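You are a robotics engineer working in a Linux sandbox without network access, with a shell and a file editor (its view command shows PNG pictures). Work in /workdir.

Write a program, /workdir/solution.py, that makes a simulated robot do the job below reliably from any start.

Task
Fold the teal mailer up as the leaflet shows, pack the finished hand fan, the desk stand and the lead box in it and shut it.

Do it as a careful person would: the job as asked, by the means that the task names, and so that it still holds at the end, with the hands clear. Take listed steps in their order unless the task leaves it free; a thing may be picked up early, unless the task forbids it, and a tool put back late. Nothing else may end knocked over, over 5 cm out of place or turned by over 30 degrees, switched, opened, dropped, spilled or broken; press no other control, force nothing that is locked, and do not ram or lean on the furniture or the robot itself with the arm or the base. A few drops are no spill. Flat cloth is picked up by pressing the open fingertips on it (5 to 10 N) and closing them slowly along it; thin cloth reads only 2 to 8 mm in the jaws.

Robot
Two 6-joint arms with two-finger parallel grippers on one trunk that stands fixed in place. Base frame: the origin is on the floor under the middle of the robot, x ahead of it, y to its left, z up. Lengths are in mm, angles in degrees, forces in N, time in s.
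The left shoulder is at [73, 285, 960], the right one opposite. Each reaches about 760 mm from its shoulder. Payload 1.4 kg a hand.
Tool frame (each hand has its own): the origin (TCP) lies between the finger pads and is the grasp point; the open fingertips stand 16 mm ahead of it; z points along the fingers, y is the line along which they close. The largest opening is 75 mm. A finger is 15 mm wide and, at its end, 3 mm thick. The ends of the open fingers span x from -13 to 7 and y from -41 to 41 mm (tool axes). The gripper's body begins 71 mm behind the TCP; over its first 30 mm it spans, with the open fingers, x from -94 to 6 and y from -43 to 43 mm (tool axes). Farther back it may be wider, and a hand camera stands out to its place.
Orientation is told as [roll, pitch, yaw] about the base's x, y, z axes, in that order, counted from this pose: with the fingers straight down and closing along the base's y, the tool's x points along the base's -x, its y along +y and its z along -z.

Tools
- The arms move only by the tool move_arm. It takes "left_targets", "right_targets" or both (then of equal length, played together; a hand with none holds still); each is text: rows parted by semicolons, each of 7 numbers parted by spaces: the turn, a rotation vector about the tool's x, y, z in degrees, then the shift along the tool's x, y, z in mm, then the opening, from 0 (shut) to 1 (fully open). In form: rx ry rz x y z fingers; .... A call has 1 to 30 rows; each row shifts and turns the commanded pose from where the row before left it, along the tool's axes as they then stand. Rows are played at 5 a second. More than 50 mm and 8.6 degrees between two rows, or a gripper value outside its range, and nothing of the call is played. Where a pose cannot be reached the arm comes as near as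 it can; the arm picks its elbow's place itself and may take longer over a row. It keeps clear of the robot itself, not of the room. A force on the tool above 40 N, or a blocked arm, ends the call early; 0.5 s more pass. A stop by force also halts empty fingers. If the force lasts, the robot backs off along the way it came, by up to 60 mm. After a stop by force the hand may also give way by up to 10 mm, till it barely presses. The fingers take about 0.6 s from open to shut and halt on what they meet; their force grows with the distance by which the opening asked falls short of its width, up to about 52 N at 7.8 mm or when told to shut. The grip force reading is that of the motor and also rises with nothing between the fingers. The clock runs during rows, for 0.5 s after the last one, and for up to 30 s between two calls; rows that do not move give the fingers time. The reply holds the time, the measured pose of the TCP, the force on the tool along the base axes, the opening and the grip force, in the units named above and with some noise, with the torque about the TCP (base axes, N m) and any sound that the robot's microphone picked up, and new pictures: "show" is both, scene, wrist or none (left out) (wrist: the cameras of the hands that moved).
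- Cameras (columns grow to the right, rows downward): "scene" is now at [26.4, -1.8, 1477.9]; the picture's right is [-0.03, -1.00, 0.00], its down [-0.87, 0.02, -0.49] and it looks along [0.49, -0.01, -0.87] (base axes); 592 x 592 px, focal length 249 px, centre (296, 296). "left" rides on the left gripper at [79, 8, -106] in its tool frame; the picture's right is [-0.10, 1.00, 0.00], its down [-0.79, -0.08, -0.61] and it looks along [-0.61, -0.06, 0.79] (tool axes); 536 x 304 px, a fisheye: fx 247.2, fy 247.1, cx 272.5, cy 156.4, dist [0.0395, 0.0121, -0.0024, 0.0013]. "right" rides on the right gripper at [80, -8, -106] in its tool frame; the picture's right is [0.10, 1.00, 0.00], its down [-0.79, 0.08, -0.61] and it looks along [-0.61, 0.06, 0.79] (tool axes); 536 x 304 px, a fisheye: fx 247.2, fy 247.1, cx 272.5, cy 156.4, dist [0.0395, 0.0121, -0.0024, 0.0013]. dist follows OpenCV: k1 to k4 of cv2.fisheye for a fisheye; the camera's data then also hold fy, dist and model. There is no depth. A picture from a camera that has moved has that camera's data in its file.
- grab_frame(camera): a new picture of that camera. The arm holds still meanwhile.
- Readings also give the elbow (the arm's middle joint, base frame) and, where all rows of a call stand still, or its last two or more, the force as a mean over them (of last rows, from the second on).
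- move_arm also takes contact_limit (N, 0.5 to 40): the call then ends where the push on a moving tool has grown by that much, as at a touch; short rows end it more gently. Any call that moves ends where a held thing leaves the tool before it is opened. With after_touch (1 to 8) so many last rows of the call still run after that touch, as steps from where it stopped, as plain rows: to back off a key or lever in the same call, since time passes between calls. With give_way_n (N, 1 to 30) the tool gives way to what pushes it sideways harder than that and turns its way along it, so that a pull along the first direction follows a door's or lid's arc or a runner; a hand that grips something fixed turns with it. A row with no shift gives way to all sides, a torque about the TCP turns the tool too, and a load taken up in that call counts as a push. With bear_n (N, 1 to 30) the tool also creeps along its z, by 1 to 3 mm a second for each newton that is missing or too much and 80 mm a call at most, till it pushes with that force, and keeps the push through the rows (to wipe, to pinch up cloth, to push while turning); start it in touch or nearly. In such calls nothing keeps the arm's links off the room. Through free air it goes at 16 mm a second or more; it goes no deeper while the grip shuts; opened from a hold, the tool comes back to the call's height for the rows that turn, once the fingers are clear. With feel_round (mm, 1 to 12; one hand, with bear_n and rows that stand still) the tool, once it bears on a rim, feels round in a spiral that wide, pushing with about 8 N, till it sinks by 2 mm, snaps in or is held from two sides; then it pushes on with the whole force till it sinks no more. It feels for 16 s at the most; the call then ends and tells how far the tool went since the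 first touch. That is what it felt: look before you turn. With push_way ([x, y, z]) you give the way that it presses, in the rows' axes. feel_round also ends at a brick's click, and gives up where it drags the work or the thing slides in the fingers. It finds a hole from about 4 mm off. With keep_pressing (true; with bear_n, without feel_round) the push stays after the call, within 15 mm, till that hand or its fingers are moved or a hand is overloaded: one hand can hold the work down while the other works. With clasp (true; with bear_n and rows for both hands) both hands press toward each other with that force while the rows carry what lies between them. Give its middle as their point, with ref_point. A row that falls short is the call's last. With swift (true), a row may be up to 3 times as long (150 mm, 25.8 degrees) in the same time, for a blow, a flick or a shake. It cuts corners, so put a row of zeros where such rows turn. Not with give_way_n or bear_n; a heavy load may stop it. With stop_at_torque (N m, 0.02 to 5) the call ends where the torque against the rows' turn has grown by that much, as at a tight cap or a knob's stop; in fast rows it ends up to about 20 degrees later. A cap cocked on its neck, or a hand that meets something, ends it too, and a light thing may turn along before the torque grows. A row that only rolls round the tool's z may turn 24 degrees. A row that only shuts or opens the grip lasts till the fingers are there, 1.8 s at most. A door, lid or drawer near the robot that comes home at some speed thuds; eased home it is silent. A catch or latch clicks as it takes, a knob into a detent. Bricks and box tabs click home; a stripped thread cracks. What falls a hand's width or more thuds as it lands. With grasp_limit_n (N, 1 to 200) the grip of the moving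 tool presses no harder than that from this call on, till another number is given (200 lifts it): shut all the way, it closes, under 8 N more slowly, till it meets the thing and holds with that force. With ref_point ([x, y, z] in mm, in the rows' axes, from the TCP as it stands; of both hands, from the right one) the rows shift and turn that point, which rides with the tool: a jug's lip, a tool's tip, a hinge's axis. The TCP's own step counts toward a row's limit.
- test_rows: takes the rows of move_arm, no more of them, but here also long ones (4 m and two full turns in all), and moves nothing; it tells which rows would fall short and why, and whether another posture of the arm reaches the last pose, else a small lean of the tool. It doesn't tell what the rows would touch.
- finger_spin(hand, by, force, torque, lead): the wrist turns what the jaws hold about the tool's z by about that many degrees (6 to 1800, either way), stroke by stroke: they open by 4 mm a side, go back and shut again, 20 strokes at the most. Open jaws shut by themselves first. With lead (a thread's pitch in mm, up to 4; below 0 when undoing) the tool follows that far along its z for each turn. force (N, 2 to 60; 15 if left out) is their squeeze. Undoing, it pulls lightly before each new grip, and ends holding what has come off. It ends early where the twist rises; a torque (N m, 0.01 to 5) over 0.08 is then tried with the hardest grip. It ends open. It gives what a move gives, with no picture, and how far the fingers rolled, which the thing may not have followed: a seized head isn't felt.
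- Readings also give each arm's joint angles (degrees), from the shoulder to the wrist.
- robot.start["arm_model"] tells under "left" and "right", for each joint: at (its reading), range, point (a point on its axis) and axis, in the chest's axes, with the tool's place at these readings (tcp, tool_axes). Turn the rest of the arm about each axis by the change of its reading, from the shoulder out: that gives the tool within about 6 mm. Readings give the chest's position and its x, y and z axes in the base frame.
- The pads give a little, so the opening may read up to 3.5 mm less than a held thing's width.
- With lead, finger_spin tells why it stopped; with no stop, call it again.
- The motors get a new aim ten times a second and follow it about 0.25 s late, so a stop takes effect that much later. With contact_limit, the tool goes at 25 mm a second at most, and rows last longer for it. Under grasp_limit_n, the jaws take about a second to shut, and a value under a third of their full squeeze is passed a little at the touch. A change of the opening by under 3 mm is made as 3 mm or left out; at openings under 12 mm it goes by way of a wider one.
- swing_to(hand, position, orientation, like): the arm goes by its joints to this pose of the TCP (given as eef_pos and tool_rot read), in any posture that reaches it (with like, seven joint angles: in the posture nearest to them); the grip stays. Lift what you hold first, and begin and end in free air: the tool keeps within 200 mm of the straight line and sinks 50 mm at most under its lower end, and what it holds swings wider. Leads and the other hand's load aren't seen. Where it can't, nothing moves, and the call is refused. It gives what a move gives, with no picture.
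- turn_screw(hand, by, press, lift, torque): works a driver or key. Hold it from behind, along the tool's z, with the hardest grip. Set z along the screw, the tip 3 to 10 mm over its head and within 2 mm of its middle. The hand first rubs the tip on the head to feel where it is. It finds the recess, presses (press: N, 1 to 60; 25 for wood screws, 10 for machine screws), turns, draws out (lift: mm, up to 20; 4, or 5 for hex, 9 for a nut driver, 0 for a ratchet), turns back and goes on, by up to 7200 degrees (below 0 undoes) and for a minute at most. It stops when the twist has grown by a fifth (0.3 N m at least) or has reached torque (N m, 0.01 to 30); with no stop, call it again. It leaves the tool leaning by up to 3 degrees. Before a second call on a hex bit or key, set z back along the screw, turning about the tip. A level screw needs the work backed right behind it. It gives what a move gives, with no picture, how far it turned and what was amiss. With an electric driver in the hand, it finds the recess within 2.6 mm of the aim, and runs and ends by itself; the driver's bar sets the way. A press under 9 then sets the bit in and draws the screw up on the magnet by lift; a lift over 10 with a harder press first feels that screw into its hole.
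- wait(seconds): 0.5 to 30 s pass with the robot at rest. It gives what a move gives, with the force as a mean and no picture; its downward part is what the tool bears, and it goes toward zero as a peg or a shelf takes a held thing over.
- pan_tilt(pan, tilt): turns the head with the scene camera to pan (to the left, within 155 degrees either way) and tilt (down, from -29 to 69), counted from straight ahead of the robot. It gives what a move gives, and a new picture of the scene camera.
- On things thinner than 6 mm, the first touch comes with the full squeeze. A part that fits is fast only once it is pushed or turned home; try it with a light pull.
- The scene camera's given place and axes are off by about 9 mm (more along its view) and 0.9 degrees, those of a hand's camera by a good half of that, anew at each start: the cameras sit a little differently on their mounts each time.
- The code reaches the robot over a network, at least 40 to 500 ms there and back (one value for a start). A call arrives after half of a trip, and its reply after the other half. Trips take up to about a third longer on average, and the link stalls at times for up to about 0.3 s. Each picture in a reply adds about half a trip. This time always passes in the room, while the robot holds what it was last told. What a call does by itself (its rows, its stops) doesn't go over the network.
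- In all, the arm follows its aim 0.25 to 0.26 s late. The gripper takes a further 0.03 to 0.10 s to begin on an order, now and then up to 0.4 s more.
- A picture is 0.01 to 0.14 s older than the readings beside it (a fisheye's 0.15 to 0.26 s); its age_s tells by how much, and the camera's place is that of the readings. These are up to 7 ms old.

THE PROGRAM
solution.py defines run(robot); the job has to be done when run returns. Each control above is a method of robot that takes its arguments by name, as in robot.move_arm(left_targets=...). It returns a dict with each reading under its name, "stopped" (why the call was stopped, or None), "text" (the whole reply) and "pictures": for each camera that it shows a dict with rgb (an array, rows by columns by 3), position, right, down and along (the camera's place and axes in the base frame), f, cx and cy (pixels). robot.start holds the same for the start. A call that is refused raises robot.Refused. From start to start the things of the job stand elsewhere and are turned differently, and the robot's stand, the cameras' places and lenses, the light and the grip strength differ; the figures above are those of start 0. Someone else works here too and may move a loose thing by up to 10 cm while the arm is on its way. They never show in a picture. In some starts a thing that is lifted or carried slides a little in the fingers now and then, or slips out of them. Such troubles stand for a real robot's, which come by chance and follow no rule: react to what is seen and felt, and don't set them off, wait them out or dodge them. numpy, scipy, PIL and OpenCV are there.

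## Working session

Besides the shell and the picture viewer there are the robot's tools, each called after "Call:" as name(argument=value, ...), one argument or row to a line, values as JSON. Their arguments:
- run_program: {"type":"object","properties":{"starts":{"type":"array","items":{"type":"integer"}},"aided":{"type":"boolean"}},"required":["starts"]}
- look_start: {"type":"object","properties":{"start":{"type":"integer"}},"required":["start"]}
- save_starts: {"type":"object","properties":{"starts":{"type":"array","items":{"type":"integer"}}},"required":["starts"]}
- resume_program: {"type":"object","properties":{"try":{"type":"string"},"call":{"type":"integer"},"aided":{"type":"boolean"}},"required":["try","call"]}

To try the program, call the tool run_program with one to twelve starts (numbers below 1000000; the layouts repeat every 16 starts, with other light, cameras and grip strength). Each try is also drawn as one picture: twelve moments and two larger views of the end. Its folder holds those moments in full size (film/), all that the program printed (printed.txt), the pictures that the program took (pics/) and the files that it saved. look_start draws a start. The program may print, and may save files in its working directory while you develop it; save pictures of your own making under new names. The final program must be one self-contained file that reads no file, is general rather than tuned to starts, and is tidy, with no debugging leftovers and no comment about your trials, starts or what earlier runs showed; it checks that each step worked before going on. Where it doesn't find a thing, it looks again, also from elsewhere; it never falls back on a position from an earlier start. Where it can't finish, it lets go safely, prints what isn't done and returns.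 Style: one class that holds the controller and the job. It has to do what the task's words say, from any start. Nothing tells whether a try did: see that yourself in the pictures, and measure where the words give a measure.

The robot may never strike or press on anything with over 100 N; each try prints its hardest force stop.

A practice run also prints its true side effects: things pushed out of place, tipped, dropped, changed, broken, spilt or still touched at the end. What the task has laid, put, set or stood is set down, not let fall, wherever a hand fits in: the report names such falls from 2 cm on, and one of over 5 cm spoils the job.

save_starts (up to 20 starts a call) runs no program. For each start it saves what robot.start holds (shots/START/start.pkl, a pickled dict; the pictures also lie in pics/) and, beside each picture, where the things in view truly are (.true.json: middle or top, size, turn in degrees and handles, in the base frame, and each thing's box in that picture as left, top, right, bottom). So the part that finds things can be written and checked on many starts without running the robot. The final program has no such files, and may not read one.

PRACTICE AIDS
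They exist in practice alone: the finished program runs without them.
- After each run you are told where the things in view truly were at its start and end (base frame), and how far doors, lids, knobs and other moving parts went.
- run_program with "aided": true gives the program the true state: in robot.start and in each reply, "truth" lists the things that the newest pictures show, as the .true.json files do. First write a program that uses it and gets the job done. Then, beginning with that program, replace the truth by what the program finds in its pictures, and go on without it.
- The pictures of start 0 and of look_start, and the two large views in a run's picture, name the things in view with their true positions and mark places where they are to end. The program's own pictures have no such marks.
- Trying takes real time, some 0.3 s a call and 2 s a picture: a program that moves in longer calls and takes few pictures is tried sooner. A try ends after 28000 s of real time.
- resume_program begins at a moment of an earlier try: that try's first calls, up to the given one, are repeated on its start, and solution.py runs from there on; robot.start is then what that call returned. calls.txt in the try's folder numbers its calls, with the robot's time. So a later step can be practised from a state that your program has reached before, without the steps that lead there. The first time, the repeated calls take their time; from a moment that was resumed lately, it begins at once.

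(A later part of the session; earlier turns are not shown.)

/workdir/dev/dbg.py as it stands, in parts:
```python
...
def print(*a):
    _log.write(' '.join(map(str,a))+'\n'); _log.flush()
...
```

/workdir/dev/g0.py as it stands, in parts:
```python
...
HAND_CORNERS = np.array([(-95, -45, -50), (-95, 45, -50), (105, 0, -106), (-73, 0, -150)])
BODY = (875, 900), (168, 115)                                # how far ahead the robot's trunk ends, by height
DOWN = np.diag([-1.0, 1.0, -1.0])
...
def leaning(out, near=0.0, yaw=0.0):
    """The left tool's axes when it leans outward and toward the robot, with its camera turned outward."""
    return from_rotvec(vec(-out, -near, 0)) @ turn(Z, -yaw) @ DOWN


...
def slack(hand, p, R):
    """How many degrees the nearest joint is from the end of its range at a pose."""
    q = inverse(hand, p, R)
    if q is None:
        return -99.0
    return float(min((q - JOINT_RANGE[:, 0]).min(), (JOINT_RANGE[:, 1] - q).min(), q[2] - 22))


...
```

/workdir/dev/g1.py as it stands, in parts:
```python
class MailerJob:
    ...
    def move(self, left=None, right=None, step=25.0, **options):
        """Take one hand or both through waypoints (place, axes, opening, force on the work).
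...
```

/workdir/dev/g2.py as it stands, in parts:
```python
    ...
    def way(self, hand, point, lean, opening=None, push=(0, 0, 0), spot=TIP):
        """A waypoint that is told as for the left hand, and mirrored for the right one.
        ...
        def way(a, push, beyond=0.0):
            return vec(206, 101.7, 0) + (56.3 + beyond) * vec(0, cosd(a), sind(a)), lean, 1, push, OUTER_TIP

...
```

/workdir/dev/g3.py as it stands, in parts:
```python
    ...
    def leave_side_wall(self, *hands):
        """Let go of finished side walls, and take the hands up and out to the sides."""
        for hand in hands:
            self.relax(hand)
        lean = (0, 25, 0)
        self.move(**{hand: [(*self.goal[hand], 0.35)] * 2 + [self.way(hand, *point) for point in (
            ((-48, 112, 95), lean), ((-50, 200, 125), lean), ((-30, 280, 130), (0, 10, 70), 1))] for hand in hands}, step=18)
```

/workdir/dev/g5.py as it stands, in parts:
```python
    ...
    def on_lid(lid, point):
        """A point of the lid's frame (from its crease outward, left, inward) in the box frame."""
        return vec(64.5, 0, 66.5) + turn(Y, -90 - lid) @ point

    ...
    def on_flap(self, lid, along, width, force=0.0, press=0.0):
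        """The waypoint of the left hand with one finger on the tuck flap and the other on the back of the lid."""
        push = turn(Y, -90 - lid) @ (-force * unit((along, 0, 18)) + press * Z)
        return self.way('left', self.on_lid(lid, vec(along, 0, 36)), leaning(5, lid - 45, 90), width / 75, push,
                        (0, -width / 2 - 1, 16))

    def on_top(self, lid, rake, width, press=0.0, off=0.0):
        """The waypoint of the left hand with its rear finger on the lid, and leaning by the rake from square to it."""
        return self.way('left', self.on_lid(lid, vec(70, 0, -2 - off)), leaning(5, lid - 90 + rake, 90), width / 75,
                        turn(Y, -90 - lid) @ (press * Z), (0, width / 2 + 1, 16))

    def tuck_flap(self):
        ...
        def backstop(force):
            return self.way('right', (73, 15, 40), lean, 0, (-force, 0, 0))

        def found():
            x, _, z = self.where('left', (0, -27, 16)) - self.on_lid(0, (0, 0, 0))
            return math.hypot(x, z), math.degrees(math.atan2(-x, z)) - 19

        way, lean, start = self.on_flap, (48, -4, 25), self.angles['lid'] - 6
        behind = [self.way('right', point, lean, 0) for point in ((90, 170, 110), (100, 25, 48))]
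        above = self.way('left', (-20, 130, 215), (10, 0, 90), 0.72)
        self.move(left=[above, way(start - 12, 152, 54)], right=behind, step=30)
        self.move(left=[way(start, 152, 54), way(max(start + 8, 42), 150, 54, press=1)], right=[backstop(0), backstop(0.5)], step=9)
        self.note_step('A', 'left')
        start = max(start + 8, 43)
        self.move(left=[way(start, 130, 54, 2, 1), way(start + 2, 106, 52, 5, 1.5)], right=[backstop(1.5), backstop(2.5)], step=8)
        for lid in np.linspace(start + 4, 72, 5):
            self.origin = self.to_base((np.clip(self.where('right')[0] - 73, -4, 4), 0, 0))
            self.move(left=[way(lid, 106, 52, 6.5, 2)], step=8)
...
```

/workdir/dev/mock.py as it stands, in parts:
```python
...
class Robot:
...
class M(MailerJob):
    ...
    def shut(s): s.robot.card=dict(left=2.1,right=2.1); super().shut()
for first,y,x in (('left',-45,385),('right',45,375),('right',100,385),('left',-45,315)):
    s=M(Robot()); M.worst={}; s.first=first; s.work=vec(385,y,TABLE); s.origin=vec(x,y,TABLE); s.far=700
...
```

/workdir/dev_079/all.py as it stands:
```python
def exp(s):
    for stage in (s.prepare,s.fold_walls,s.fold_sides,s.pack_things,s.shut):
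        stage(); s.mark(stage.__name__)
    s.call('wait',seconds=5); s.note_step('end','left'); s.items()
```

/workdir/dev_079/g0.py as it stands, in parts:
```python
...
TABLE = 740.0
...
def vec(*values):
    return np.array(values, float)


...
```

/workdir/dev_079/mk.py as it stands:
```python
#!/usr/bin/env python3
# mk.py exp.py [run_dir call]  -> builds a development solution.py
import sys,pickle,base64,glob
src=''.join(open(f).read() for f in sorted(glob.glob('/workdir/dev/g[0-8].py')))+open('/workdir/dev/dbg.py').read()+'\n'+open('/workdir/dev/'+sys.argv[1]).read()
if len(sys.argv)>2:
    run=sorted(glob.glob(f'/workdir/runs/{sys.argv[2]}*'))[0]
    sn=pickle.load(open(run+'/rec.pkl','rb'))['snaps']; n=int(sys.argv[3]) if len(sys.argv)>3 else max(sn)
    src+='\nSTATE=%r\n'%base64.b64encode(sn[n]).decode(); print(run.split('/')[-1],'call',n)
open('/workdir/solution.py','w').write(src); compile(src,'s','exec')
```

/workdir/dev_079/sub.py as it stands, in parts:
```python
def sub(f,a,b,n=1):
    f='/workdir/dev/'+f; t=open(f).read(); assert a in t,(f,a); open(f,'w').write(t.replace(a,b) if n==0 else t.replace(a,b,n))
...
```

```bash
cd /workdir; cat dev/g4.py dev/g7.py
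```

```text
    # ------------------------------------------------------------------ the things

    def travel(self, hand, *points, **options):
        """Go through waypoints in straight lines, turning the hand the way that its joints allow."""
        way, (p0, R0) = [], self.goal[hand]
        for p, R, *rest in points:
            q0, q1 = self.joints_for(hand, p0, R0), self.joints_for(hand, p, R)
            if abs(q1[5] - q0[5]) > 70:
                way += [(p0 + t * (p - p0), forward(hand, q0 + t * (q1 - q0))[1], *rest) for t in (1 / 3, 2 / 3)]
            way.append((p, R, *rest))
            p0, R0 = p, R
        return self.move(**{hand: way}, **{'step': 35, **options})

    @staticmethod
    def grasp(name, flip, pitch, roll):
        """The TCP's pose in a thing's own frame; the fan's x points to the end of its handle."""
        R = turn(X, roll) @ turn(Z, 180 * flip) @ turn(Y, pitch) @ DOWN
        along = max(2, -8 + 38 * math.tan(math.radians(38 + pitch if flip else -pitch))) if name == FAN else 0
        return vec(along, 0, 7 + 22 * abs(sind(roll))) - 16 * R[:, 2], R

    def reaches(self, name, way, place, axes):
        """Whether the arm gets to a thing that lies so, with this way (flip, pitch, roll) of holding it."""
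        p, R = self.grasp(name, *way)
        p, R = place + axes @ p, axes @ R
        if (name, way) in self.awkward or (p + HAND_CORNERS @ R.T)[:, 2].min() < TABLE + 20 or off_trunk(p, R) < 20:
            return False
        return min(slack(TAKER[name], p + up * Z, R) for up in (0, 60)) > 6

    def packing_grasp(self, name, place, axes):
        """The way to hold a thing that lies so for laying it in the box; None where the arm cannot."""
        pitch = 0 if name == FAN else -20
        return next((way for way in ((0, pitch, 0), (1, pitch, 0)) if self.reaches(name, way, place, axes)), None)

    def take(self, name, way):
        """Pick a thing up; where that fails, its place is known anew."""
        def above(back, up=0):
            (place, axes), (p, R) = self.places[name], self.grasp(name, *way)
            return place + axes @ (p - back * R[:, 2] + up * Z), axes @ R

        def stayed(limit):
            place, axes = self.places[name]
            return (self.refit(name, self.shot(hand)) and np.linalg.norm(self.places[name][0] - place) < limit
                    and np.linalg.norm(to_rotvec(self.places[name][1] @ axes.T)) < limit)

        hand, opening, hover = TAKER[name], (WIDTH[name] + 28) / 75, above(60, 20)
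        reply = self.travel(hand, (*hover, 1.0, np.zeros(3)), hover)
        if not reply['stopped'] and stayed(25):
            p, R = above(0)
            reply = self.move(**{hand: [(*above(45, 5), opening), (p, R)]}, step=10, contact_limit=12)
            if not reply['stopped'] and stayed(11):
                self.settle(hand)
                self.move(**{hand: [(p, R, 0)] * 5}, grasp_limit_n=SQUEEZE[name])
                self.note_step('shut', hand)
                self.carried, self.seat = name, self.grasp(name, *way)
                if self.holds(name) and self.bear(name, (p + LIFT * Z, R), step=12):
                    return True
                self.carried = None
                self.move(**{hand: [(p, R, opening)] * 3})
            self.move(**{hand: [hover]}, step=20)
        if 'out of reach' in reply['text']:
            self.awkward.add((name, way))
        self.search(name)
        return False

    def holds(self, name):
        return -6 < self.reading[TAKER[name] + '_opening'] - WIDTH[name] < 8

    def bear(self, name, *points, **options):
        """Carry a thing through waypoints; tells whether it is still in the hand."""
        reply = self.travel(TAKER[name], *points, **options)
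        return self.holds(name) and 'left the tool' not in (reply['stopped'] or '')

    def in_the_way(self, name):
        """The map of where a thing would hinder the mailer or the hands that slide and fold it."""
        if 'left_inner' in self.angles:
            return grown(footprint(self.mailer()), 16)
        swept = placed(folded({}), self.work, np.eye(3))
        for t in np.linspace(0, 1, 7):
            swept += placed(folded({}), self.origin + t * (self.flat_place() - self.origin), turn(Z, self.yaw * (1 - t)))
        hands = [block(-400, 85, -430, 430), block(0, 300, -245, 245)] if name == FAN else [block(-400, 80, -372, 372), block(0, 300, -200, 200)]
        return footprint(placed(hands, self.work, np.eye(3))) | grown(footprint(swept), 4)

    def flat_place(self):
        """Where the blank has room while its lid still lies on the table."""
        return np.minimum(self.work, (self.far - 326, 999, TABLE))

    def parking(self, name):
        """A way to hold a thing, and a pose out of the way to which that takes it and from which it can be packed."""
        taken = grown(self.in_the_way(name), 3) | ~grown(self.free, -4) | grown(footprint(self.others(name)), 8)
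        folded_up = 'left_inner' in self.angles
        best, spots = np.linalg.norm(GROUND - (450, 320 * SIDE[TAKER[name]], TABLE), axis=-1), []
        for yaw in range(-180, 180, 15):
            room = cv2.filter2D(taken.astype(np.float32), -1, stencil(SHAPES[name], yaw)) < 0.5
            far = np.where(room, best, np.inf)
            spot = GROUND.reshape(-1, 3)[far.argmin()], turn(Z, yaw)
            way = self.packing_grasp(name, *spot)
            if room.any() and (way or not folded_up):
                spots.append((far.min() + 25 * abs(sind(yaw)) + (40 * way[0] * (name == FAN) if way else 1000), yaw, spot))
        spots = [spot for _, _, spot in sorted(spots)]
        ways = sorted(itertools.product((0, 1), range(-50, 51, 5), range(-25, 26, 5)),
                      key=lambda way: 12 * way[0] * (name == FAN) + abs(way[1] + 5) + 1.5 * abs(way[2]))
        return next(((way, spot) for way in ways if self.reaches(name, way, *self.places[name])
                     for spot in spots if self.reaches(name, way, *spot)), None)

    def look_at_seat(self, name):
        """See how a carried thing sits in the fingers; tells by how many degrees it has turned in them."""
        def seat(x):
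            return start[0] + (x[0], 0, x[1]), turn(Y, x[2]) @ start[1]

        def solids(x):
            axes = R @ seat(x)[1].T
            return placed(SHAPES[name], p - axes @ seat(x)[0], axes)

        hand, start = TAKER[name], self.seat
        picture = self.shot(hand)
        p, R = self.true_pose(hand, picture['joints'], self.error[hand], picture['lag'])
        x, shown, belied = fit_shape(picture, 'lilac', solids, np.zeros(3), vec(8, 3, 6),
                                     grown(self.covered(picture, self.others(name)), 8))
        self.seated(name, x, shown, belied, solids, (p, R))
        if shown < 0.15 or belied > 0.45 * shown:
            return 0.0
        self.seat = seat(x)
        return abs(x[2])

    def carrying(self, place, axes, opening=0.0, push=(0, 0, 0)):
        """The waypoint that has the carried thing at this pose."""
        return place + axes @ self.seat[0], axes @ self.seat[1], opening, vec(*push)

    def put_down(self, name, place, axes):
        """Set the carried thing on the table, and look where it has come to lie."""
        hand, way = TAKER[name], self.carrying
        arrived = self.bear(name, way(place + LIFT * Z, axes), step=28)
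        if arrived:
            self.look_at_seat(name)
            arrived = (self.bear(name, way(place + 12 * Z, axes), step=12)
                       and self.bear(name, way(place - Z, axes, push=-1.5 * Z), step=5))
        self.carried, self.places[name] = None, (place, axes)
        if arrived:
            p, R, *_ = way(place, axes)
            self.move(**{hand: [way(place, axes, (WIDTH[name] + 28) / 75)] * 3 + [(p - 60 * R[:, 2] + 20 * Z, R, 1), ()]}, step=20)
        if not (arrived and self.refit(name, self.shot(hand))):
            self.search(name)

    def set_aside(self, name):
        """Move a thing out of the way, turned so that it is easy to take from there; tells whether there was room."""
        plan = self.parking(name)
        if plan is None:
            return False
        self.debug('aside', name, plan[0], self.places[name][0], plan[1][0], round(to_rotvec(plan[1][1])[2]))
        if self.take(name, plan[0]):
            self.put_down(name, *plan[1])
        self.note_step('aside', TAKER[name])
        return True

    def clear_room(self):
        """Set aside the things that lie where the mailer is to be folded."""
        for _ in range(12):
            names = [name for name in SHAPES if (footprint(self.thing(name)) & self.in_the_way(name)).sum() > 3]
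            if not names:
                return
            if not any(self.set_aside(name) for name in names):
                break
        raise Failed('there is no room to fold the mailer')

    def lay(self, name, flip):
        """Lay the carried thing in the box: the fan along the front wall, the others along the back wall.

        The hand leans toward the robot on its way, to keep clear of the lid.
        """
        def way(x, y, z, tilt, opening=0.0, push=(0, 0, 0)):
            return self.carrying(self.to_base((x, y, z)), self.axes() @ turn(Y, -tilt) @ level, opening, push)

        hand, side, (x, y) = TAKER[name], SIDE[TAKER[name]], BERTH[name]
        level, opening = turn(Z, 180 * flip - 90 * side), (WIDTH[name] + (3 if name == FAN else 9)) / 75
        if name == FAN:
            over, down = [(-12, 235, 95, 13), (-10, y, 95, 13)], [(-12, y, 72, 10), (-18, y, 44, 5), (-20, y, 26, 3), (x, y, 13, 1)]
            rest, away = (x, y, 3, 0), [(x, y, 40, 4), (x, y, 100, 13)]
        else:
            over, down = [(-15, -190, 90, 15), (-10, y, 90, 28), (14, y, 60, 28)], [(x - 2, y, 26, 28)]
            rest, away = (x, y, 12, 28), [(30, y, 40, 28), (-5, y, 100, 28)]
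        start, axes = self.to_box(self.places[name][0]), self.places[name][1]
        height = 92 if abs(start[0]) < 64 and abs(start[1]) < 113 else 45
        out = [self.carrying(self.to_base((start[0], across, height)), axes)
               for across in (start[1], side * max(side * start[1], 300))]
        beside = -12, 300 * side, 45, 0
        if not self.bear(name, *out, way(*beside)):
            return
        for _ in range(3):
            self.locate()
            if self.look_at_seat(name) > 14:
                break
            if not self.bear(name, *[way(*point) for point in over]):
                return
            self.settle(hand)
            self.note_step('over', hand, cam=1)
            self.items()
            if not (self.bear(name, *[way(*point) for point in down], step=11)
                    and self.bear(name, way(*rest, push=-2 * Z), step=5)):
                return
            self.note_step('down', hand)
            if self.pose(hand)[0][2] < way(*rest)[0][2] + 9:
                self.carried, self.places[name] = None, (self.to_base((x, y, 0)), self.axes() @ level)
                self.move(**{hand: [way(*rest, opening)] * 3 + [way(*point, opening) for point in away]}, step=16)
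                self.go(hand, ((-40, 190, 120), (0, 18, 70)), ((-30, 280, 130), (0, 10, 70)), step=35)
                return
            if not self.bear(name, *[way(*point) for point in (down[0], *over[::-1], beside)], step=20):
                return
        if height > 90:
            self.put_down(name, self.to_base((-12, 300 * side, 0)), self.axes() @ level)
        elif self.bear(name, out[-1]):
            self.put_down(name, *self.places[name])

    def in_berth(self, name):
        """Whether a thing lies in its part of the box."""
        corners = self.to_box(np.vstack(self.thing(name)))
        low, high = (-70, 32) if name == FAN else (8, 72)
        return low < corners[:, 0].min() and corners[:, 0].max() < high and np.abs(corners[:, 1]).max() < 108

    def pack(self, name):
        """Take a thing and lay it in the box, till it is seen to lie there."""
        for _ in range(8):
            if self.in_berth(name):
                self.packed.append(name)
                return
            way = self.packing_grasp(name, *self.places[name])
            if way is None:
                if not self.set_aside(name):
                    break
            elif self.take(name, way):
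                self.lay(name, way[0])
                lost, self.carried = self.carried, None
                picture = self.shot('scene')
                self.locate(picture)
                if lost or not self.refit(name, picture):
                    self.search(name)
                self.items()
        raise Failed(f'the {name} could not be packed')

    # ------------------------------------------------------------------ the job

    def prepare(self):
        """Calibrate, clear the table where the mailer is to be folded, and slide it there."""
        for hand in HANDS:
            self.swing(hand, vec(240, 430 * SIDE[hand], 960), DOWN)
        if not any(self.calibrate() for _ in range(3)):
            raise Failed('the cameras could not be calibrated on the mailer')
        self.survey()
        self.mark('surveyed')
        self.clear_room()
        self.rise(*HANDS)
        self.park(*HANDS)
        self.locate()
        self.mark('cleared')
        self.place_box(self.flat_place())

    def fold_walls(self):
        self.raise_back_wall(self.first)
        self.mark('back wall')
        self.raise_front_wall(OTHER[self.first])
        self.shift_box(*self.work[:2] - (10, 0))

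    def fold_sides(self):
        first, second = self.first, OTHER[self.first]
        self.fold_ears(first)
        self.dress_back_wall(first)
        self.roll_side_wall(first)
        self.click_side_wall(first)
        self.mark('first side')
        self.hand_over(first)
        self.fold_ears(second)
        self.roll_side_wall(second)
        self.click_side_wall(second)
        self.follow_grip()
        self.leave_side_wall(*HANDS)
        self.angles.update(front=90, back=89, lid=1)
        if not self.locate():
            raise Failed('the box does not stand as it should')
        self.note_step('sides left', 'left')

    def pack_things(self):
        for name in (STAND, LEAD_BOX, FAN):
            self.pack(name)

    def shut(self):
        self.hold_side_wall('right')
        self.shift_box(min(440, self.far - 215), -25)
        self.fold_flap('left')
        self.leave_side_wall('right')
        self.mark('flap')
        self.fold_wings()
        self.mark('wings')
        self.tuck_wings()
        self.mark('wings in')
        self.shut_lid()

    def let_go_of_all(self):
        """Set down what is carried, open both hands and take them away."""
        if self.carried:
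            hand = TAKER[self.carried]
            p, R = self.goal[hand]
            self.move(**{hand: [(p * (1, 1, 0) + (TABLE + 20) * Z, R)]}, step=8, contact_limit=6)
            self.carried = None
        self.move(**{hand: [(*self.pose(hand), min(1, self.reading[hand + '_opening'] / 75 + 0.3), np.zeros(3))] * 3
                     for hand in HANDS})
        self.move(**{hand: [(p - 60 * R[:, 2], R)] for hand in HANDS for p, R in [self.goal[hand]]}, step=15)
        self.rise(*HANDS)

    def do_job(self):
        """Go through the steps; where one cannot be done, let go and tell what is left."""
        steps = [('find the mailer and make room for it', self.prepare),
                 ('fold up the back and front walls', self.fold_walls),
                 ('fold in the ears and the side walls', self.fold_sides),
                 ('pack the desk stand, the lead box and the hand fan', self.pack_things),
                 ('tuck in the wings and the flap and shut the lid', self.shut)]
        try:
            while steps:
                steps[0][1]()
                self.mark(steps[0][1].__name__)
                steps.pop(0)
            print('The mailer is folded, packed and shut.')
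        except (Failed, self.robot.Refused) as trouble:
            print(f'Stopped: {trouble}. Not done: ' + '; '.join(what for what, _ in steps) + '.')
            with contextlib.suppress(Failed, self.robot.Refused):
                self.let_go_of_all()
        with contextlib.suppress(Failed, self.robot.Refused):
            self.rise(*HANDS)
            self.park(*HANDS)
```

```bash
cd /workdir; cat dev/e22.py; cat > /tmp/m3.py <<'EOF'
src=open('/workdir/dev/mock.py').read()
src=src[:src.index("for first,y,x in")]
exec(src)
np.set_printoptions(precision=0,suppress=True)
s=M(Robot())
for x in (400,420,440):
  for y in (-25,20):
    s.origin=vec(x,y,TABLE); s.yaw=0
    print(x,y,[ (lid,al,near,round(slack('left',*s.way('left', s.on_lid(lid, vec(al, 0, 36)), leaning(out, near, 90), .7,(0,0,0),(0,-28,16))[:2]))) for lid,al,near,out in ((12,152,-33,5),(12,152,-10,5),(12,152,0,5),(12,152,0,15),(12,152,10,15),(24,152,-21,5),(24,152,-5,5),(24,152,5,15),(42,150,-3,5),(43,106,-2,5),(72,106,27,5))], [round(slack('left',*s.way('left',(-20,130,z),(o,n,90))[:2])) for z,o,n in ((215,10,0),(200,20,10),(200,25,15))])
EOF
python3 /tmp/m3.py
```

```text
def on_flap(s,lid,along,width,force=0.0,press=0.0,depth=36):
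    R=leaning(5,lid-45,90); T=turn(Y,-90-lid)
    return s.on_lid(lid,vec(along,0,depth)),R,width/75,T@(-force*unit((along,0,0.5*depth))+press*Z),(0,-width/2-1,16)
MailerJob.on_flap=on_flap
def exp(s):
    way=lambda *a,**k:s.way('left',*s.on_flap(*a,**k))
    BL=(48,-4,25); stop=lambda f:s.way('right',(73,15,40),BL,0,(-f,0,0))
    s.move(left=[way(20,150,54)],right=[s.way('right',(90,170,110),BL,0),s.way('right',(100,25,48),BL,0)],step=30)
    s.move(left=[way(30,150,54),way(42,150,54,press=1)],right=[stop(0),stop(0.5)],step=9); s.note_step('A','left')
    force=5
    s.move(left=[way(43,130,54,2,1),way(45,107,52,force,1.5)],right=[stop(1.5),stop(2.5)],step=8)
    for lid in (47,50,52,54):
        x,_,z=s.where('left',(0,-27,16))-s.on_lid(0,(0,0,0)); rho=math.hypot(x,z)
        s.note_step(f'rho {rho:.0f} force {force:.1f}','left')
        if abs(rho-113)<2 and lid>50: break
        force=np.clip(force+0.3*(rho-113),2,13)
        s.move(left=[way(lid,107,52,force,1.5)],step=8)
    s.move(left=[way(62,107,52,force,2)],step=8); s.note_step('62','left',cam=1)
    s.move(left=[way(70,107,52,force,2)],step=8); s.note_step('70','left',cam=1)
    s.move(left=[way(73,120,58,1,2),way(73,130,62,0,1)],right=[stop(0)],step=8); s.note_step('loose','left')
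    s.move(left=[way(66,137,62),way(50,140,62)],step=12); s.note_step('off','left')
    s.go('left',((-35,10,140),(15,0,30),0),step=25)
    s.go('left',((-25,0,110),(15,0,30)),((-30,0,68),(15,0,30),0,(0,0,-3)),step=8); s.note_step('pressed 3','left')
    s.go('left',((-30,0,68),(15,0,30),0,(0,0,-9)),step=8); s.call('wait',seconds=5); s.note_step('pressed 9','left')
    s.go('left',((-30,0,100),(15,0,30)),((-40,200,150),(15,0,30)),step=20); s.note_step('away','left')
    s.go('right',((95,25,48),BL),((90,170,110),BL),step=20)
    s.call('wait',seconds=10); s.note_step('later','left'); s.items()
400 -25 [(12, 152, -33, -99), (12, 152, -10, -99), (12, 152, 0, -99), (12, 152, 0, -99), (12, 152, 10, 19), (24, 152, -21, -99), (24, 152, -5, -99), (24, 152, 5, 20), (42, 150, -3, 9), (43, 106, -2, 13), (72, 106, 27, 60)] [14, 37, 47]
400 20 [(12, 152, -33, -99), (12, 152, -10, -99), (12, 152, 0, -99), (12, 152, 0, 8), (12, 152, 10, 24), (24, 152, -21, -99), (24, 152, -5, -3), (24, 152, 5, 24), (42, 150, -3, 16), (43, 106, -2, 20), (72, 106, 27, 66)] [15, 36, 45]
420 -25 [(12, 152, -33, -99), (12, 152, -10, -99), (12, 152, 0, -99), (12, 152, 0, -99), (12, 152, 10, 14), (24, 152, -21, -99), (24, 152, -5, -99), (24, 152, 5, 17), (42, 150, -3, 4), (43, 106, -2, 7), (72, 106, 27, 59)] [12, 36, 46]
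420 20 [(12, 152, -33, -99), (12, 152, -10, -99), (12, 152, 0, -99), (12, 152, 0, 2), (12, 152, 10, 21), (24, 152, -21, -99), (24, 152, -5, -99), (24, 152, 5, 22), (42, 150, -3, 13), (43, 106, -2, 17), (72, 106, 27, 65)] [14, 35, 44]
440 -25 [(12, 152, -33, -99), (12, 152, -10, -99), (12, 152, 0, -99), (12, 152, 0, -99), (12, 152, 10, 4), (24, 152, -21, -99), (24, 152, -5, -99), (24, 152, 5, 12), (42, 150, -3, -6), (43, 106, -2, -99), (72, 106, 27, 58)] [10, 35, 45]
440 20 [(12, 152, -33, -99), (12, 152, -10, -99), (12, 152, 0, -99), (12, 152, 0, -99), (12, 152, 10, 17), (24, 152, -21, -99), (24, 152, -5, -99), (24, 152, 5, 19), (42, 150, -3, 9), (43, 106, -2, 12), (72, 106, 27, 65)] [11, 34, 44]
```

```bash
cd /workdir; cat > /tmp/m3.py <<'EOF'
src=open('/workdir/dev/mock.py').read()
src=src[:src.index("for first,y,x in")]
exec(src)
np.set_printoptions(precision=0,suppress=True)
s=M(Robot())
for x in (400,420,440):
  for y in (-25,-10):
   for out in (5,12,18):
    s.origin=vec(x,y,TABLE); s.yaw=0
    print(x,y,out,[ round(slack('left',*s.way('left', s.on_lid(lid, vec(al, 0, 36)), leaning(out, near, 90), .7,(0,0,0),(0,-28,16))[:2])) for lid,al,near in ((12,152,15),(24,152,8),(34,152,4),(42,150,0),(43,130,0),(43,106,0),(52,106,7),(72,106,27))],
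      [round(slack('left',*s.way('left', s.on_lid(lid, vec(70, 0, -2-off)), leaning(out, lid-90+rake, 90), 1,(0,0,0),(0,38,16))[:2])) for lid,rake,off in ((73,30,0),(75,12,0),(82,3,0),(90,-5,0),(90,-5,45))])
EOF
python3 /tmp/m3.py; grep -n "slid\|origin\|box " runs/073_start0/log.txt | tail -5 | cut -c1-250; sed -n 1,93p dev/dbg.py
```

```text
400 -25 5 [10, 9, 12, 13, 15, 16, 30, 60] [45, 24, 23, 25, 16]
400 -25 12 [22, 20, 22, 23, 25, 26, 39, 70] [54, 33, 32, 34, 26]
400 -25 18 [30, 28, 30, 31, 33, 34, 47, 64] [61, 41, 40, 42, 33]
400 -10 5 [14, 12, 15, 16, 18, 19, 32, 62] [46, 26, 25, 27, 19]
400 -10 12 [24, 22, 24, 25, 27, 28, 41, 67] [55, 35, 34, 36, 27]
400 -10 18 [32, 30, 31, 32, 34, 35, 48, 61] [63, 42, 41, 43, 34]
420 -25 5 [4, 4, 8, 10, 11, 11, 27, 59] [43, 21, 19, 21, 12]
420 -25 12 [19, 17, 19, 20, 22, 22, 37, 69] [52, 30, 29, 31, 22]
420 -25 18 [28, 26, 27, 28, 30, 31, 44, 68] [60, 38, 37, 39, 30]
420 -10 5 [10, 9, 11, 13, 14, 15, 30, 61] [45, 23, 22, 24, 15]
420 -10 12 [21, 19, 21, 22, 24, 25, 38, 70] [54, 32, 31, 33, 24]
420 -10 18 [29, 27, 29, 29, 31, 32, 46, 64] [61, 39, 38, 40, 31]
440 -25 5 [-99, -99, 1, 4, 5, 0, 24, 58] [41, 16, 15, 17, 7]
440 -25 12 [14, 12, 15, 16, 18, 18, 34, 68] [50, 27, 25, 27, 18]
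440 -25 18 [24, 22, 24, 25, 26, 27, 42, 71] [58, 35, 33, 35, 27]
440 -10 5 [-2, 2, 7, 8, 9, 9, 27, 61] [43, 19, 18, 20, 11]
440 -10 12 [17, 16, 18, 19, 20, 20, 36, 70] [52, 29, 27, 29, 21]
440 -10 18 [26, 24, 26, 26, 28, 28, 43, 68] [59, 36, 35, 37, 28]
8:[417 602s] off: l [-27.8  -2.5 136.6] e=[ 6.2 -2.6  4.9] r=2.7 F=[-1.9  3.1  0.4] o=62.5 | box 395 -25 741 0 0 bw=91 fw=89 lfe=90 liw=99 lwing=89 low=90 lwt=81 l=70 riw=100 rwing=89 row=90 rwt=80 tf=102  tabl=105.9,0.6 tabr=105.8,0.8
9:[420 608s] pressed 3: l [-36.4  -2.2  68.7] e=[-6.4 -2.2  0.7] r=1.3 F=[0.  0.5 3.5] o=0.0 | box 395 -25 741 0 0 bw=91 fw=89 lfe=90 liw=99 lwing=89 low=90 lwt=81 l=90 riw=100 rwing=89 row=90 rwt=80 tf=90  tabl=105.9,0.6 tabr=105.8,0.8
10:[423 615s] pressed 9: l [-36.8  -1.7  66. ] e=[-6.8 -1.7 -2. ] r=1.2 F=[-0.4  1.2 10.9] o=0.0 | box 395 -25 741 0 0 bw=91 fw=89 lfe=90 liw=99 lwing=89 low=90 lwt=81 l=91 riw=100 rwing=89 row=90 rwt=80 tf=89  tabl=105.9,0.6 tabr=105.8,0.8
11:[425 619s] away: l [-48.6 195.8 149.5] e=[-8.6 -4.2 -0.5] r=1.8 F=[2.6 0.  0.6] o=0.0 | box 395 -25 741 0 0 bw=91 fw=89 lfe=90 liw=99 lwing=89 low=90 lwt=81 l=91 riw=100 rwing=89 row=90 rwt=80 tf=89  tabl=105.9,0.6 tabr=105.8,0.8
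12:[428 632s] later: l [-51.4 196.7 149.9] e=[-11.4  -3.3  -0.1] r=2.2 F=[ 1.7 -0.4 -0.1] o=0.0 | box 395 -25 741 0 0 bw=91 fw=89 lfe=90 liw=99 lwing=89 low=90 lwt=81 l=91 riw=100 rwing=89 row=90 rwt=80 tf=89  tabl=105.9,0.6 tabr=105.8,0.8
import pickle, time, base64
np.set_printoptions(precision=1, suppress=True, linewidth=200)
_log=open('log.txt','w')
def print(*a):
    _log.write(' '.join(map(str,a))+'\n'); _log.flush()
KEEP=None
class Dev(MailerJob):
    ncall=0; tough=1
    def __init__(s,robot,state=None):
        s.truth={}; s.rec=[]; s.snaps={}
        super().__init__(robot); s.note(robot.start)
        if state:
            s.__dict__.update(pickle.loads(base64.b64decode(state)))
    def note(s,r):
        for t in r.get('truth') or []: s.truth[t['name'].replace('teal mailer ','').replace('finished ','')]=dict(t,t=r.get('t'),n=s.ncall+1)
    def snap(s):
        s.snaps[s.ncall]=pickle.dumps({k:v for k,v in s.__dict__.items() if k not in('robot','reading','rec','snaps')})
    def call(s,control,**a):
        r=super().call(control,**a); s.note(r); s.ncall+=1
        extra=[l for l in r['text'].split('\n') if not l.startswith(('t:','left_','right_','chest','head','left joints','right joints','stops so far'))]
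        if r.get('stopped') or (extra and control!='grab_frame'): print('  #',s.ncall,re.sub(r'the commanded pose is now the measured one|.the readings are from after the stop.|approached as far as the arm can: |the force on the tool passed its limit','',' '.join(extra) or r.get('stopped'))[:150])
        s.rec.append(dict(n=s.ncall,control=control,args=a,cmd=dict(s.command),goal=dict(s.goal),push=dict(s.push),heading=dict(s.heading),r={k:v for k,v in r.items() if k!='pictures'},pics={k:{a:b for a,b in v.items() if a!='rgb'} for k,v in r.get('pictures',{}).items()},box=(s.origin,s.yaw)))
        if (r.get('stopped') and 'force' in r['stopped'] or 'out of reach' in r['text']) and not getattr(s,'tough',0): raise RuntimeError('stop')
        return r
    def play(s,aims,**o):
        r=super().play(aims,**o); s.rec[-1]['cmd']=dict(s.command); return r
    def mark(s,tag):
        s.snap(); print('== MARK',tag,'call',s.ncall,'t',s.reading['t'])
        want={'back wall':{'back wall':72},'fold_walls':{'back wall':70,'front wall':70},'first side':{f'{s.first} inner wall':75,f'{s.first} outer wall':80},
              'fold_sides':{'right inner wall':75,'left inner wall':75,'right outer wall':80,'left outer wall':80},'flap':{'tuck flap':45},'wings':{'left lid wing':40,'right lid wing':40},
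              'wings in':{'left lid wing':75,'right lid wing':75,'lid':18}}.get(tag,{})
        for k,v in want.items():
            if s.truth and s.truth[k]['n']>s.ncall-4 and s.truth[k]['now']<v and getattr(s,'strict',1): print(f'BAD {tag}: {k} {s.truth[k]["now"]}')
    def save(s):
        pickle.dump(dict(rec=s.rec,snaps=s.snaps),open('rec.pkl','wb'))
    def ang(s,tag=''):
        t=s.reading['t']; m=s.truth.get('teal mailer')
        if not m: return
        short=lambda n:''.join(w[0] for w in n.split())
        print(f'[{s.ncall}]',tag,'| box',*(int(v) for v in m['centre']),int(m['yaw']+90),m['tilt'],' '.join(f"{short(n)}={v['now']:.0f}" for n,v in sorted(s.truth.items()) if 'now' in v and v['t']==t and abs(v['now'])>=1))
    def rep(s,h,spot=(0,0,16)):
        p,R=s.pose(h); g,G=s.goal[h]
        return f"{h[0]} {s.where(h,spot)} e={s.axes().T@(p+R@vec(*spot)-g-G@vec(*spot))} r={np.linalg.norm(to_rotvec(R@G.T)):.1f} F={s.axes().T@vec(*s.reading[h+'_wrist_force'])} o={s.reading[h+'_opening']}"
    def note_step(s,tag,hand,spot=(0,0,16),cam=None):
        s.call('grab_frame',camera='scene'); n=s.ncall
        if cam or getattr(s,'wrist',0): s.call('grab_frame',camera=hand)
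        s.snap()
        if not s.truth: return print(f"[{s.ncall}] {tag}:",s.rep(hand))
        m=s.truth['teal mailer']; short=lambda n:''.join(w[0] for w in n.split()).replace('llw','lwing').replace('rlw','rwing')
        t=s.reading['t']
        print(f"[{s.ncall} {t:.0f}s] {tag}:",s.rep(hand,vec(*spot)*vec(1,SIDE[hand],1)),'| box',*(int(v) for v in m['centre']),int(m['yaw']+90),m['tilt'],' '.join(f"{short(k)}={v['now']:.0f}" for k,v in sorted(s.truth.items()) if 'now' in v and v.get('n',0)>=n and abs(v['now'])>=2),s.tabs())
    def tabs(s):
        out=''
        for h in HANDS:
            try: a=np.cumsum([s.truth[f'{h} {n}']['now'] for n in ('outer wall','wall top','inner wall')])
            except KeyError: continue
            if a[2]>240: out+=f" tab{h[0]}={113.3+vec(65,6.7,67)@np.cos(np.radians(a)):.1f},{1.5+vec(65,6.7,67)@np.sin(np.radians(a)):.1f}"
        return out
    def debug(s,*a): print(*a)
    def truebox(s):
        m=s.truth['teal mailer']; s.origin=vec(*m['centre'][:2],TABLE)+getattr(s,'dO',0); s.yaw=m['yaw']+90+getattr(s,'dY',0)
    def located(s,shown,belied,doubts):
        m=s.truth.get('teal mailer')
        if not m: return print('  locate',s.origin[:2],round(s.yaw,1),round(shown,2),round(belied,2),{k:round(s.angles[k]) for k in doubts})
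        yaw=m['yaw']+90; o=vec(*m['centre'][:2],TABLE)+turn(Z,yaw)@vec(-64*(1-cosd(m['tilt'])),0,0)
        def tr(k): return m['tilt'] if k=='floor' else s.truth.get({'front':'front wall','back':'back wall','flap':'tuck flap'}.get(k,k.replace('_wing',' lid wing').replace('_',' ')),{}).get('now',0)
        print(f'  locate[{s.ncall}] d=',(s.origin-o-getattr(s,'dO',0))[:2],round(s.yaw-yaw-getattr(s,'dY',0),1),'q',round(shown,2),round(belied,2),' '.join(f"{k}={tr(k):.0f}{s.angles[k]-tr(k):+.0f}" for k in doubts))
    def spotted(s,name,pic,x,shown,belied):
        t=s.truth.get(name)
        if not t: return print('  spot',name,pic['name'],x,round(shown,2),round(belied,2))
        per=360 if name==FAN else 180
        print(f'  spot[{s.ncall}]',name,pic['name'],x,'d=',x[:2]-t['centre'][:2]-getattr(s,'dO',vec(0,0))[:2],round((x[2]-t['yaw']+per/2)%per-per/2,1),'q',round(shown,2),round(belied,2))
    def seated(s,name,x,shown,belied,solids,pose):
        t=s.truth.get(name); v=np.vstack(solids(x)); v0=np.vstack(solids(x*0))
        ax=pose[1]@(turn(Y,x[2])@s.seat[1]).T; c=pose[0]-ax@(s.seat[0]+(x[0],0,x[1]))+ax@vec(0,0,{FAN:22,STAND:13,LEAD_BOX:11}[name])
        print(f'  seat[{s.ncall}]',name,x,'q',round(shown,2),round(belied,2),*(('d=',(c-vec(*t['centre'])-getattr(s,'dO',0))@ax,'tilt',t['tilt']) if t else ()))
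    def survey(s):
        if s.truth: s.tie()
        super().survey()
    def items(s):
        if not s.truth: return
        m=s.truth['teal mailer']; A=turn(Z,m['yaw']+90)
        print('   items',{n[-4:]:(*((vec(*s.truth[n]['centre'])-vec(*m['centre'][:2],740))@A).round().astype(int).tolist(),int(s.truth[n]['yaw']-m['yaw']-90),s.truth[n]['tilt']) for n in SHAPES if n in s.truth})
    def two(s,tag,cam=None):
        s.note_step(tag,'left',(0,37.5*s.opening['left']+1,16),cam); print('       ',s.rep('right',(0,-37.5*s.opening['right']-1,16)))
    def tie(s):
        m=s.truth['teal mailer']; s.dO=s.origin-vec(*m['centre'][:2],TABLE); s.dY=s.yaw-m['yaw']-90; print('tie',s.dO,s.dY)
def run(robot):
    s=Dev(robot,globals().get('STATE') if robot.start['t']>1 else None)
    try: exp(s)
    except Exception:
        import traceback,sys; e=sys.exc_info(); print('EXC',repr(e[1]),[f'{f.name}:{f.lineno}' for f in traceback.extract_tb(e[2])])
    s.mark('end'); s.save()
```

```bash
cd /workdir; cat > /tmp/e.py <<'EOF'
exec(open('/workdir/dev/sub.py').read())
sub('g0.py',"BODY = (875, 900), (168, 115) ","BODY = (860, 875), (168, 105) ")
sub('g5.py',"""        return self.way('left', self.on_lid(lid, vec(along, 0, 36)), leaning(5, lid - 45, 90), width / 75, push,
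                        (0, -width / 2 - 1, 16))""","""        return self.way('left', self.on_lid(lid, vec(along, 0, 36)), (12, max(lid - 45, 21 - lid / 2), 90), width / 75, push,
                        (0, -width / 2 - 1, 16))""")
sub('g5.py',"leaning(5, lid - 90 + rake, 90), width / 75,","(12, lid - 90 + rake, 90), width / 75,")
sub('g5.py',"(-20, 130, 215), (10, 0, 90), 0.72)","(-20, 130, 210), (20, 10, 90), 0.72)")
sub('g5.py',"return self.way('right', (73, 15, 40), lean","return self.way('right', (73, 6, 40), lean")
sub('g5.py',"(100, 25, 48))]","(100, 18, 48))]")
sub('g3.py',"""        lean = (0, 25, 0)
        self.move(**{hand: [(*self.goal[hand], 0.35)] * 2 + [self.way(hand, *point) for point in (
            ((-48, 112, 95), lean), ((-50, 200, 125), lean), ((-30, 280, 130), (0, 10, 70), 1))]""","""        lean = (0, 28, 0)
        self.move(**{hand: [(*self.goal[hand], 0.35)] * 2 + [self.way(hand, *point) for point in (
            ((-48, 112, 88), lean), ((-50, 200, 105), lean), ((-30, 280, 130), (0, 10, 70), 1))]""")
EOF
python3 /tmp/e.py; cat dev/sub.py; sed -i 's/for first,y,x in ((.*/for first,y,x in (("left",-45,385),("right",45,375)):/' dev/mock.py; time python3 dev/mock.py
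```

```text
def sub(f,a,b,n=1):
    f='/workdir/dev/'+f; t=open(f).read(); assert a in t,(f,a); open(f,'w').write(t.replace(a,b) if n==0 else t.replace(a,b,n))
def cut(f,a,b,new):
    f='/workdir/dev/'+f; t=open(f).read(); i=t.index(a); j=t.index(b,i+1) if b else len(t); open(f,'w').write(t[:i]+new+t[j:])
left -45 385 468 {'lift_lid': (-9, 229), 'leave_side_wall': (31, 61, 2.2, 'm5', 'tf', [-25.0, 108.0, 56.0]), 'lay': (15, 138, 0.0, 'f-root', 'fw', [-17.0, -2.0, 26.0]), 'fold_flap': (7, 186), 'tuck_wings': (2, 173)}
right 45 375 468 {'lift_lid': (-9, 219), 'leave_side_wall': (31, 61, 2.4, 'm5', 'tf', [-30.0, 112.0, 53.0]), 'lay': (19, 136, 0.0, 'f-root', 'fw', [-17.0, -2.0, 26.0]), 'fold_flap': (7, 194), 'tuck_wings': (2, 173)}
real	1m6.073s
user	0m52.297s
sys	0m0.590s
```

```bash
cd /workdir; cat dev/g6.py dev/all.py; grep -n "def parts" -A28 dev/sim.py
```

```text
    # ------------------------------------------------------------------ finding

    def classify(self, picture):
        """Tell bare table, teal card and lilac apart by their colours against the table's.

        For the last two, each pixel gets its share of that colour, and whether that share tells anything.
        """
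        rgb = cv2.GaussianBlur(picture['rgb'].astype(np.float32), (0, 0), 0.7)
        r, g, b = np.moveaxis(rgb / self.table_colour[picture['name']], -1, 0)
        red, blue = (r - g) / (r + g + 0.1), (b - g) / (b + g + 0.1)
        table = ((np.abs(red) < 0.04) | (rgb[..., 0] > 245) & (red < 0)) & (np.abs(blue) < 0.045) & (g > 0.3)
        card = (red < -0.22) & (blue < 0.145)
        lilac = (red + blue > 0.15) & (red > -0.06) & (red < 0.09) & (g > 0.2)
        picture['table'] = table
        picture['card'] = np.clip(-red / 0.3 - 0.1, 0, 1), table | card | grown(table, 2) & grown(card, 2)
        rest = table | card
        share = np.clip(np.where(grown(card, 2), 1 + red / 0.3, blue / 0.15 - 0.15), 0, 1)
        picture['lilac'] = np.where(rest, 0, np.where(lilac, 1, share)), rest | lilac | grown(rest, 2) & grown(lilac, 2)

    @staticmethod
    def ground_map(picture, mask, height=0.0):
        return np.nan_to_num(sample(mask.astype(np.float32), project(picture, *picture['view'], GROUND + height * Z))) > 0.5

    @staticmethod
    def covered(picture, solids):
        return paint([project(picture, *picture['view'], solid) for solid in solids], picture['table'].shape) > 0

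    def mailer(self):
        return placed(folded(self.angles), self.origin, self.axes())

    def thing(self, name):
        return placed(SHAPES[name], *self.places[name])

    def locate(self, picture=None, **doubts):
        """Fit the mailer's place, and the angles of the creases that are named with their doubts, to a picture.

        Tells whether the picture bears the fit out.
        """
        def solids(x):
            return placed(folded(dict(zip(names, x[3:]))), vec(*x[:2], TABLE), turn(Z, x[2]))

        def fit(*shift):
            guess = np.r_[np.r_[self.origin[:2], self.yaw] + shift, [self.angles.get(name, 0) for name in names]]
            spread = np.r_[(25, 25, 8) if whole else (6, 2, 1), [doubts.get(name, 2.5) for name in names]]
            return fit_shape(picture, 'card', solids, guess, spread, self.other_teal if whole else None)

        picture = picture or self.shot('scene')
        whole = picture['name'] == 'scene'
        names = list({**{name: 0 for name, angle in self.angles.items() if angle}, **doubts})
        fits = [fit(0, 0, 0)]
        if whole and fits[0][2] > 0.11:
            fits += [fit(*shift) for shift in np.vstack([np.eye(3), -np.eye(3)]) * (70, 70, 25)]
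        x, shown, belied = min(fits, key=lambda found: found[2] / (found[1] + 0.1))
        self.origin, self.yaw = vec(*x[:2], TABLE), x[2]
        if whole and self.angles.get('front'):
            self.origin = self.to_base((-3, 0, 0))           # the front wall's shaded foot does not show as teal
        self.angles.update({name: angle for name, angle in zip(names, x[3:]) if name in doubts})
        self.located(shown, belied, doubts)
        return shown > 0.25 and belied < 0.13

    def survey(self):
        """Map the free part of the table, choose where to fold, and find the three things."""
        picture = self.shot('scene')
        blank = grown(self.covered(picture, self.mailer()), 3)
        self.other_teal = grown((picture['card'][0] > 0.3) & ~blank, 2) & ~blank
        bare = self.ground_map(picture, picture['table'] | blank | grown(picture['lilac'][0] > 0.5, 3))
        _, parts = cv2.connectedComponents(grown(grown(grown(bare, 2), -6), 4).astype(np.uint8))
        row, column = ((self.origin - GROUND[0, 0])[:2] / CELL).astype(int)
        self.free = parts == parts[row, column]
        xs, ys = GROUND[:, 0, 0], GROUND[0, :, 1]
        taken = self.free[np.abs(xs - self.origin[0] - 80) < 100].mean(0) < 0.8
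        y = ys[taken & (ys < self.origin[1])].max(initial=-700) + 400
        self.first, y = ('left', -45) if y < -30 else ('right', np.clip(y, 45, 100))
        taken = self.free[:, np.abs(ys - y) < 110].mean(1) < 0.8
        self.far = xs[taken & (xs > self.origin[0])].min(initial=1000)
        self.work = vec(385, y, TABLE)
        self.debug('survey', self.work, self.far)
        for name in SHAPES:
            if not self.spot(name, picture, self.free):
                self.search(name)
        if self.brightness(picture, STAND) > self.brightness(picture, LEAD_BOX):
            self.places[STAND], self.places[LEAD_BOX] = self.places[LEAD_BOX], self.places[STAND]
            for name in (STAND, LEAD_BOX):
                self.refit(name, picture)

    def brightness(self, picture, name):
        return picture['bright'][self.covered(picture, self.thing(name))].mean()

    def others(self, name):
        return [solid for other in self.places if other != name for solid in self.thing(other)]

    def refit(self, name, picture, *guesses):
        """Fit a thing's place to a picture; tells whether it is there."""
        def pose(x):
            return vec(*x[:2], TABLE), turn(Z, x[2])

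        front = self.mailer()[1:2] if self.angles.get('front') else []
        ignore = grown(self.covered(picture, self.others(name) + front), 2 if picture['name'] == 'scene' else 8)
        fits = [fit_shape(picture, 'lilac', lambda x: placed(SHAPES[name], *pose(x)), np.r_[place[:2], to_rotvec(axes)[2]],
                          vec(12, 12, 15), ignore) for place, axes in guesses or [self.places[name]]]
        x, shown, belied = min(fits, key=lambda fit: fit[2] / (fit[1] + 0.1))
        self.spotted(name, picture, x, shown, belied)
        if shown < 0.3 or belied > 0.45 * shown:
            return False
        self.places[name] = pose(x)
        return True

    def spot(self, name, picture, region):
        """Look for a thing anywhere in a region of the table."""
        lilac = (picture['lilac'][0] > 0.5) & ~grown(self.covered(picture, self.others(name)), 3)
        score, place, yaw = best_match(self.ground_map(picture, lilac, 18) & region, SHAPES[name], range(-180, 180, 10))
        return score > 0.3 and self.refit(name, picture, (place, turn(Z, yaw)), (place, turn(Z, yaw + 180)))

    def search(self, name):
        """Look for a thing with the arms out of the view, and then with the hands' cameras."""
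        self.rise(*HANDS)
        self.park(*HANDS)
        region = grown(self.free, 12)
        if self.spot(name, self.shot('scene'), region):
            return
        for hand in (TAKER[name], OTHER[TAKER[name]]):
            for x, y in ((330, 400), (330, 200)):
                self.move(**{hand: [(vec(x, y * SIDE[hand], 1010), DOWN), ()]}, step=45)
                if self.spot(name, self.shot(hand), region):
                    return
            self.park(hand)
        raise Failed(f'the {name} was not found')

    def rise(self, *hands):
        """Take hands straight up, out of what stands on the table."""
        self.move(**{hand: [(np.maximum(p, (-999, -999, TABLE + 170)), R, None, np.zeros(3))]
                     for hand in hands for p, R in [self.goal[hand]]}, step=35)
def exp(s):
    if globals().get('STATE') and s.reading['t']>1:
        s.clicks=0; s.locate(left_wing=8,right_wing=8,lid=10,flap=10); s.shut_lid()
    else: s.do_job()
    s.call('wait',seconds=3); s.note_step('end','left'); s.items()
27:def parts(hand,p,R,g):
28-    P={k:v@R.T+p for k,v in handparts(hand,g).items()}
29-    q=inverse(hand,p,R)
30-    if q is None: return P
31-    F=frames(hand,q); tr=lambda v,i:v@F[i][1].T+F[i][0]
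32-    P['m5']=tr(cyl((399,0,1284+33),(399,0,1284+88),30),3)
33-    P['l4']=tr(np.vstack([cyl((325,-33,1284),(325,33,1284),32),boxv((360,375),(-25,25),(1284,1284+70))]),3)
34-    P['fore']=tr(np.vstack([boxv((130,),(-33,33),(1248,1320)),boxv((300,),(-27,27),(1258,1312))]),2)
35-    P['elbow']=tr(np.vstack([cyl((80,-45,1224),(80,45,1224),42),boxv((100,140),(-40,40),(1250,1325))]),2)
36-    P['upper']=tr(boxv((50,110),(-33,33),(990,1200)),1)
37-    return P
38-def surface(v,d=5):
39-    H=ConvexHull(v);out=[]
40-    for t in v[H.simplices]:
41-        n=int(max(np.linalg.norm(t-np.roll(t,1,0),axis=1))/d)+1
42-        i,j=np.meshgrid(np.arange(n+1),np.arange(n+1));m=i+j<=n
43-        out.append(t[0]+np.outer(i[m]/n,t[1]-t[0])+np.outer(j[m]/n,t[2]-t[0]))
44-    P=np.vstack(out); return P[np.unique(np.round(P/(d*.7)).astype(int),axis=0,return_index=True)[1]]
45-def gjk(A,B):
46-    "distance between convex vertex sets (0 when they overlap)"
47-    from scipy.optimize import nnls
48-    D=(A[:,None]-B[None]).reshape(-1,3); w,_=nnls(np.vstack([D.T,np.full(len(D),1e4)]),np.r_[0,0,0,1e4]); return np.linalg.norm(w@D)
49-def gap(P,Q,skip=()):
50-    best=(1e9,'','')
51-    c=[(np.linalg.norm(a.mean(0)-b.mean(0))-np.linalg.norm(a-a.mean(0),axis=1).max()-np.linalg.norm(b-b.mean(0),axis=1).max(),k,l) for k,a in P.items() for l,b in Q.items() if k not in skip and l not in skip and (k,l) not in skip]
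52-    for lb,k,l in sorted(c):
53-        if lb>best[0]: break
54-        best=min(best,(round(float(gjk(P[k],Q[l])),1),k,l))
55-    return best
```

```bash
cd /workdir; cat > /tmp/e.py <<'EOF'
exec(open('/workdir/dev/sub.py').read())
sub('g3.py',"""            ((-48, 112, 88), lean), ((-50, 200, 105), lean), ((-30, 280, 130), (0, 10, 70), 1))]""","""            ((-36, 111, 48), lean), ((-50, 112, 88), lean), ((-50, 200, 105), lean), ((-30, 280, 130), (0, 10, 70), 1))]""")
EOF
python3 /tmp/e.py; python3 dev/mk.py all.py 079_start5 437; python3 -m py_compile solution.py; wc solution.py
```

```text
079_start5 call 437
  1912  12294 704765 solution.py
```

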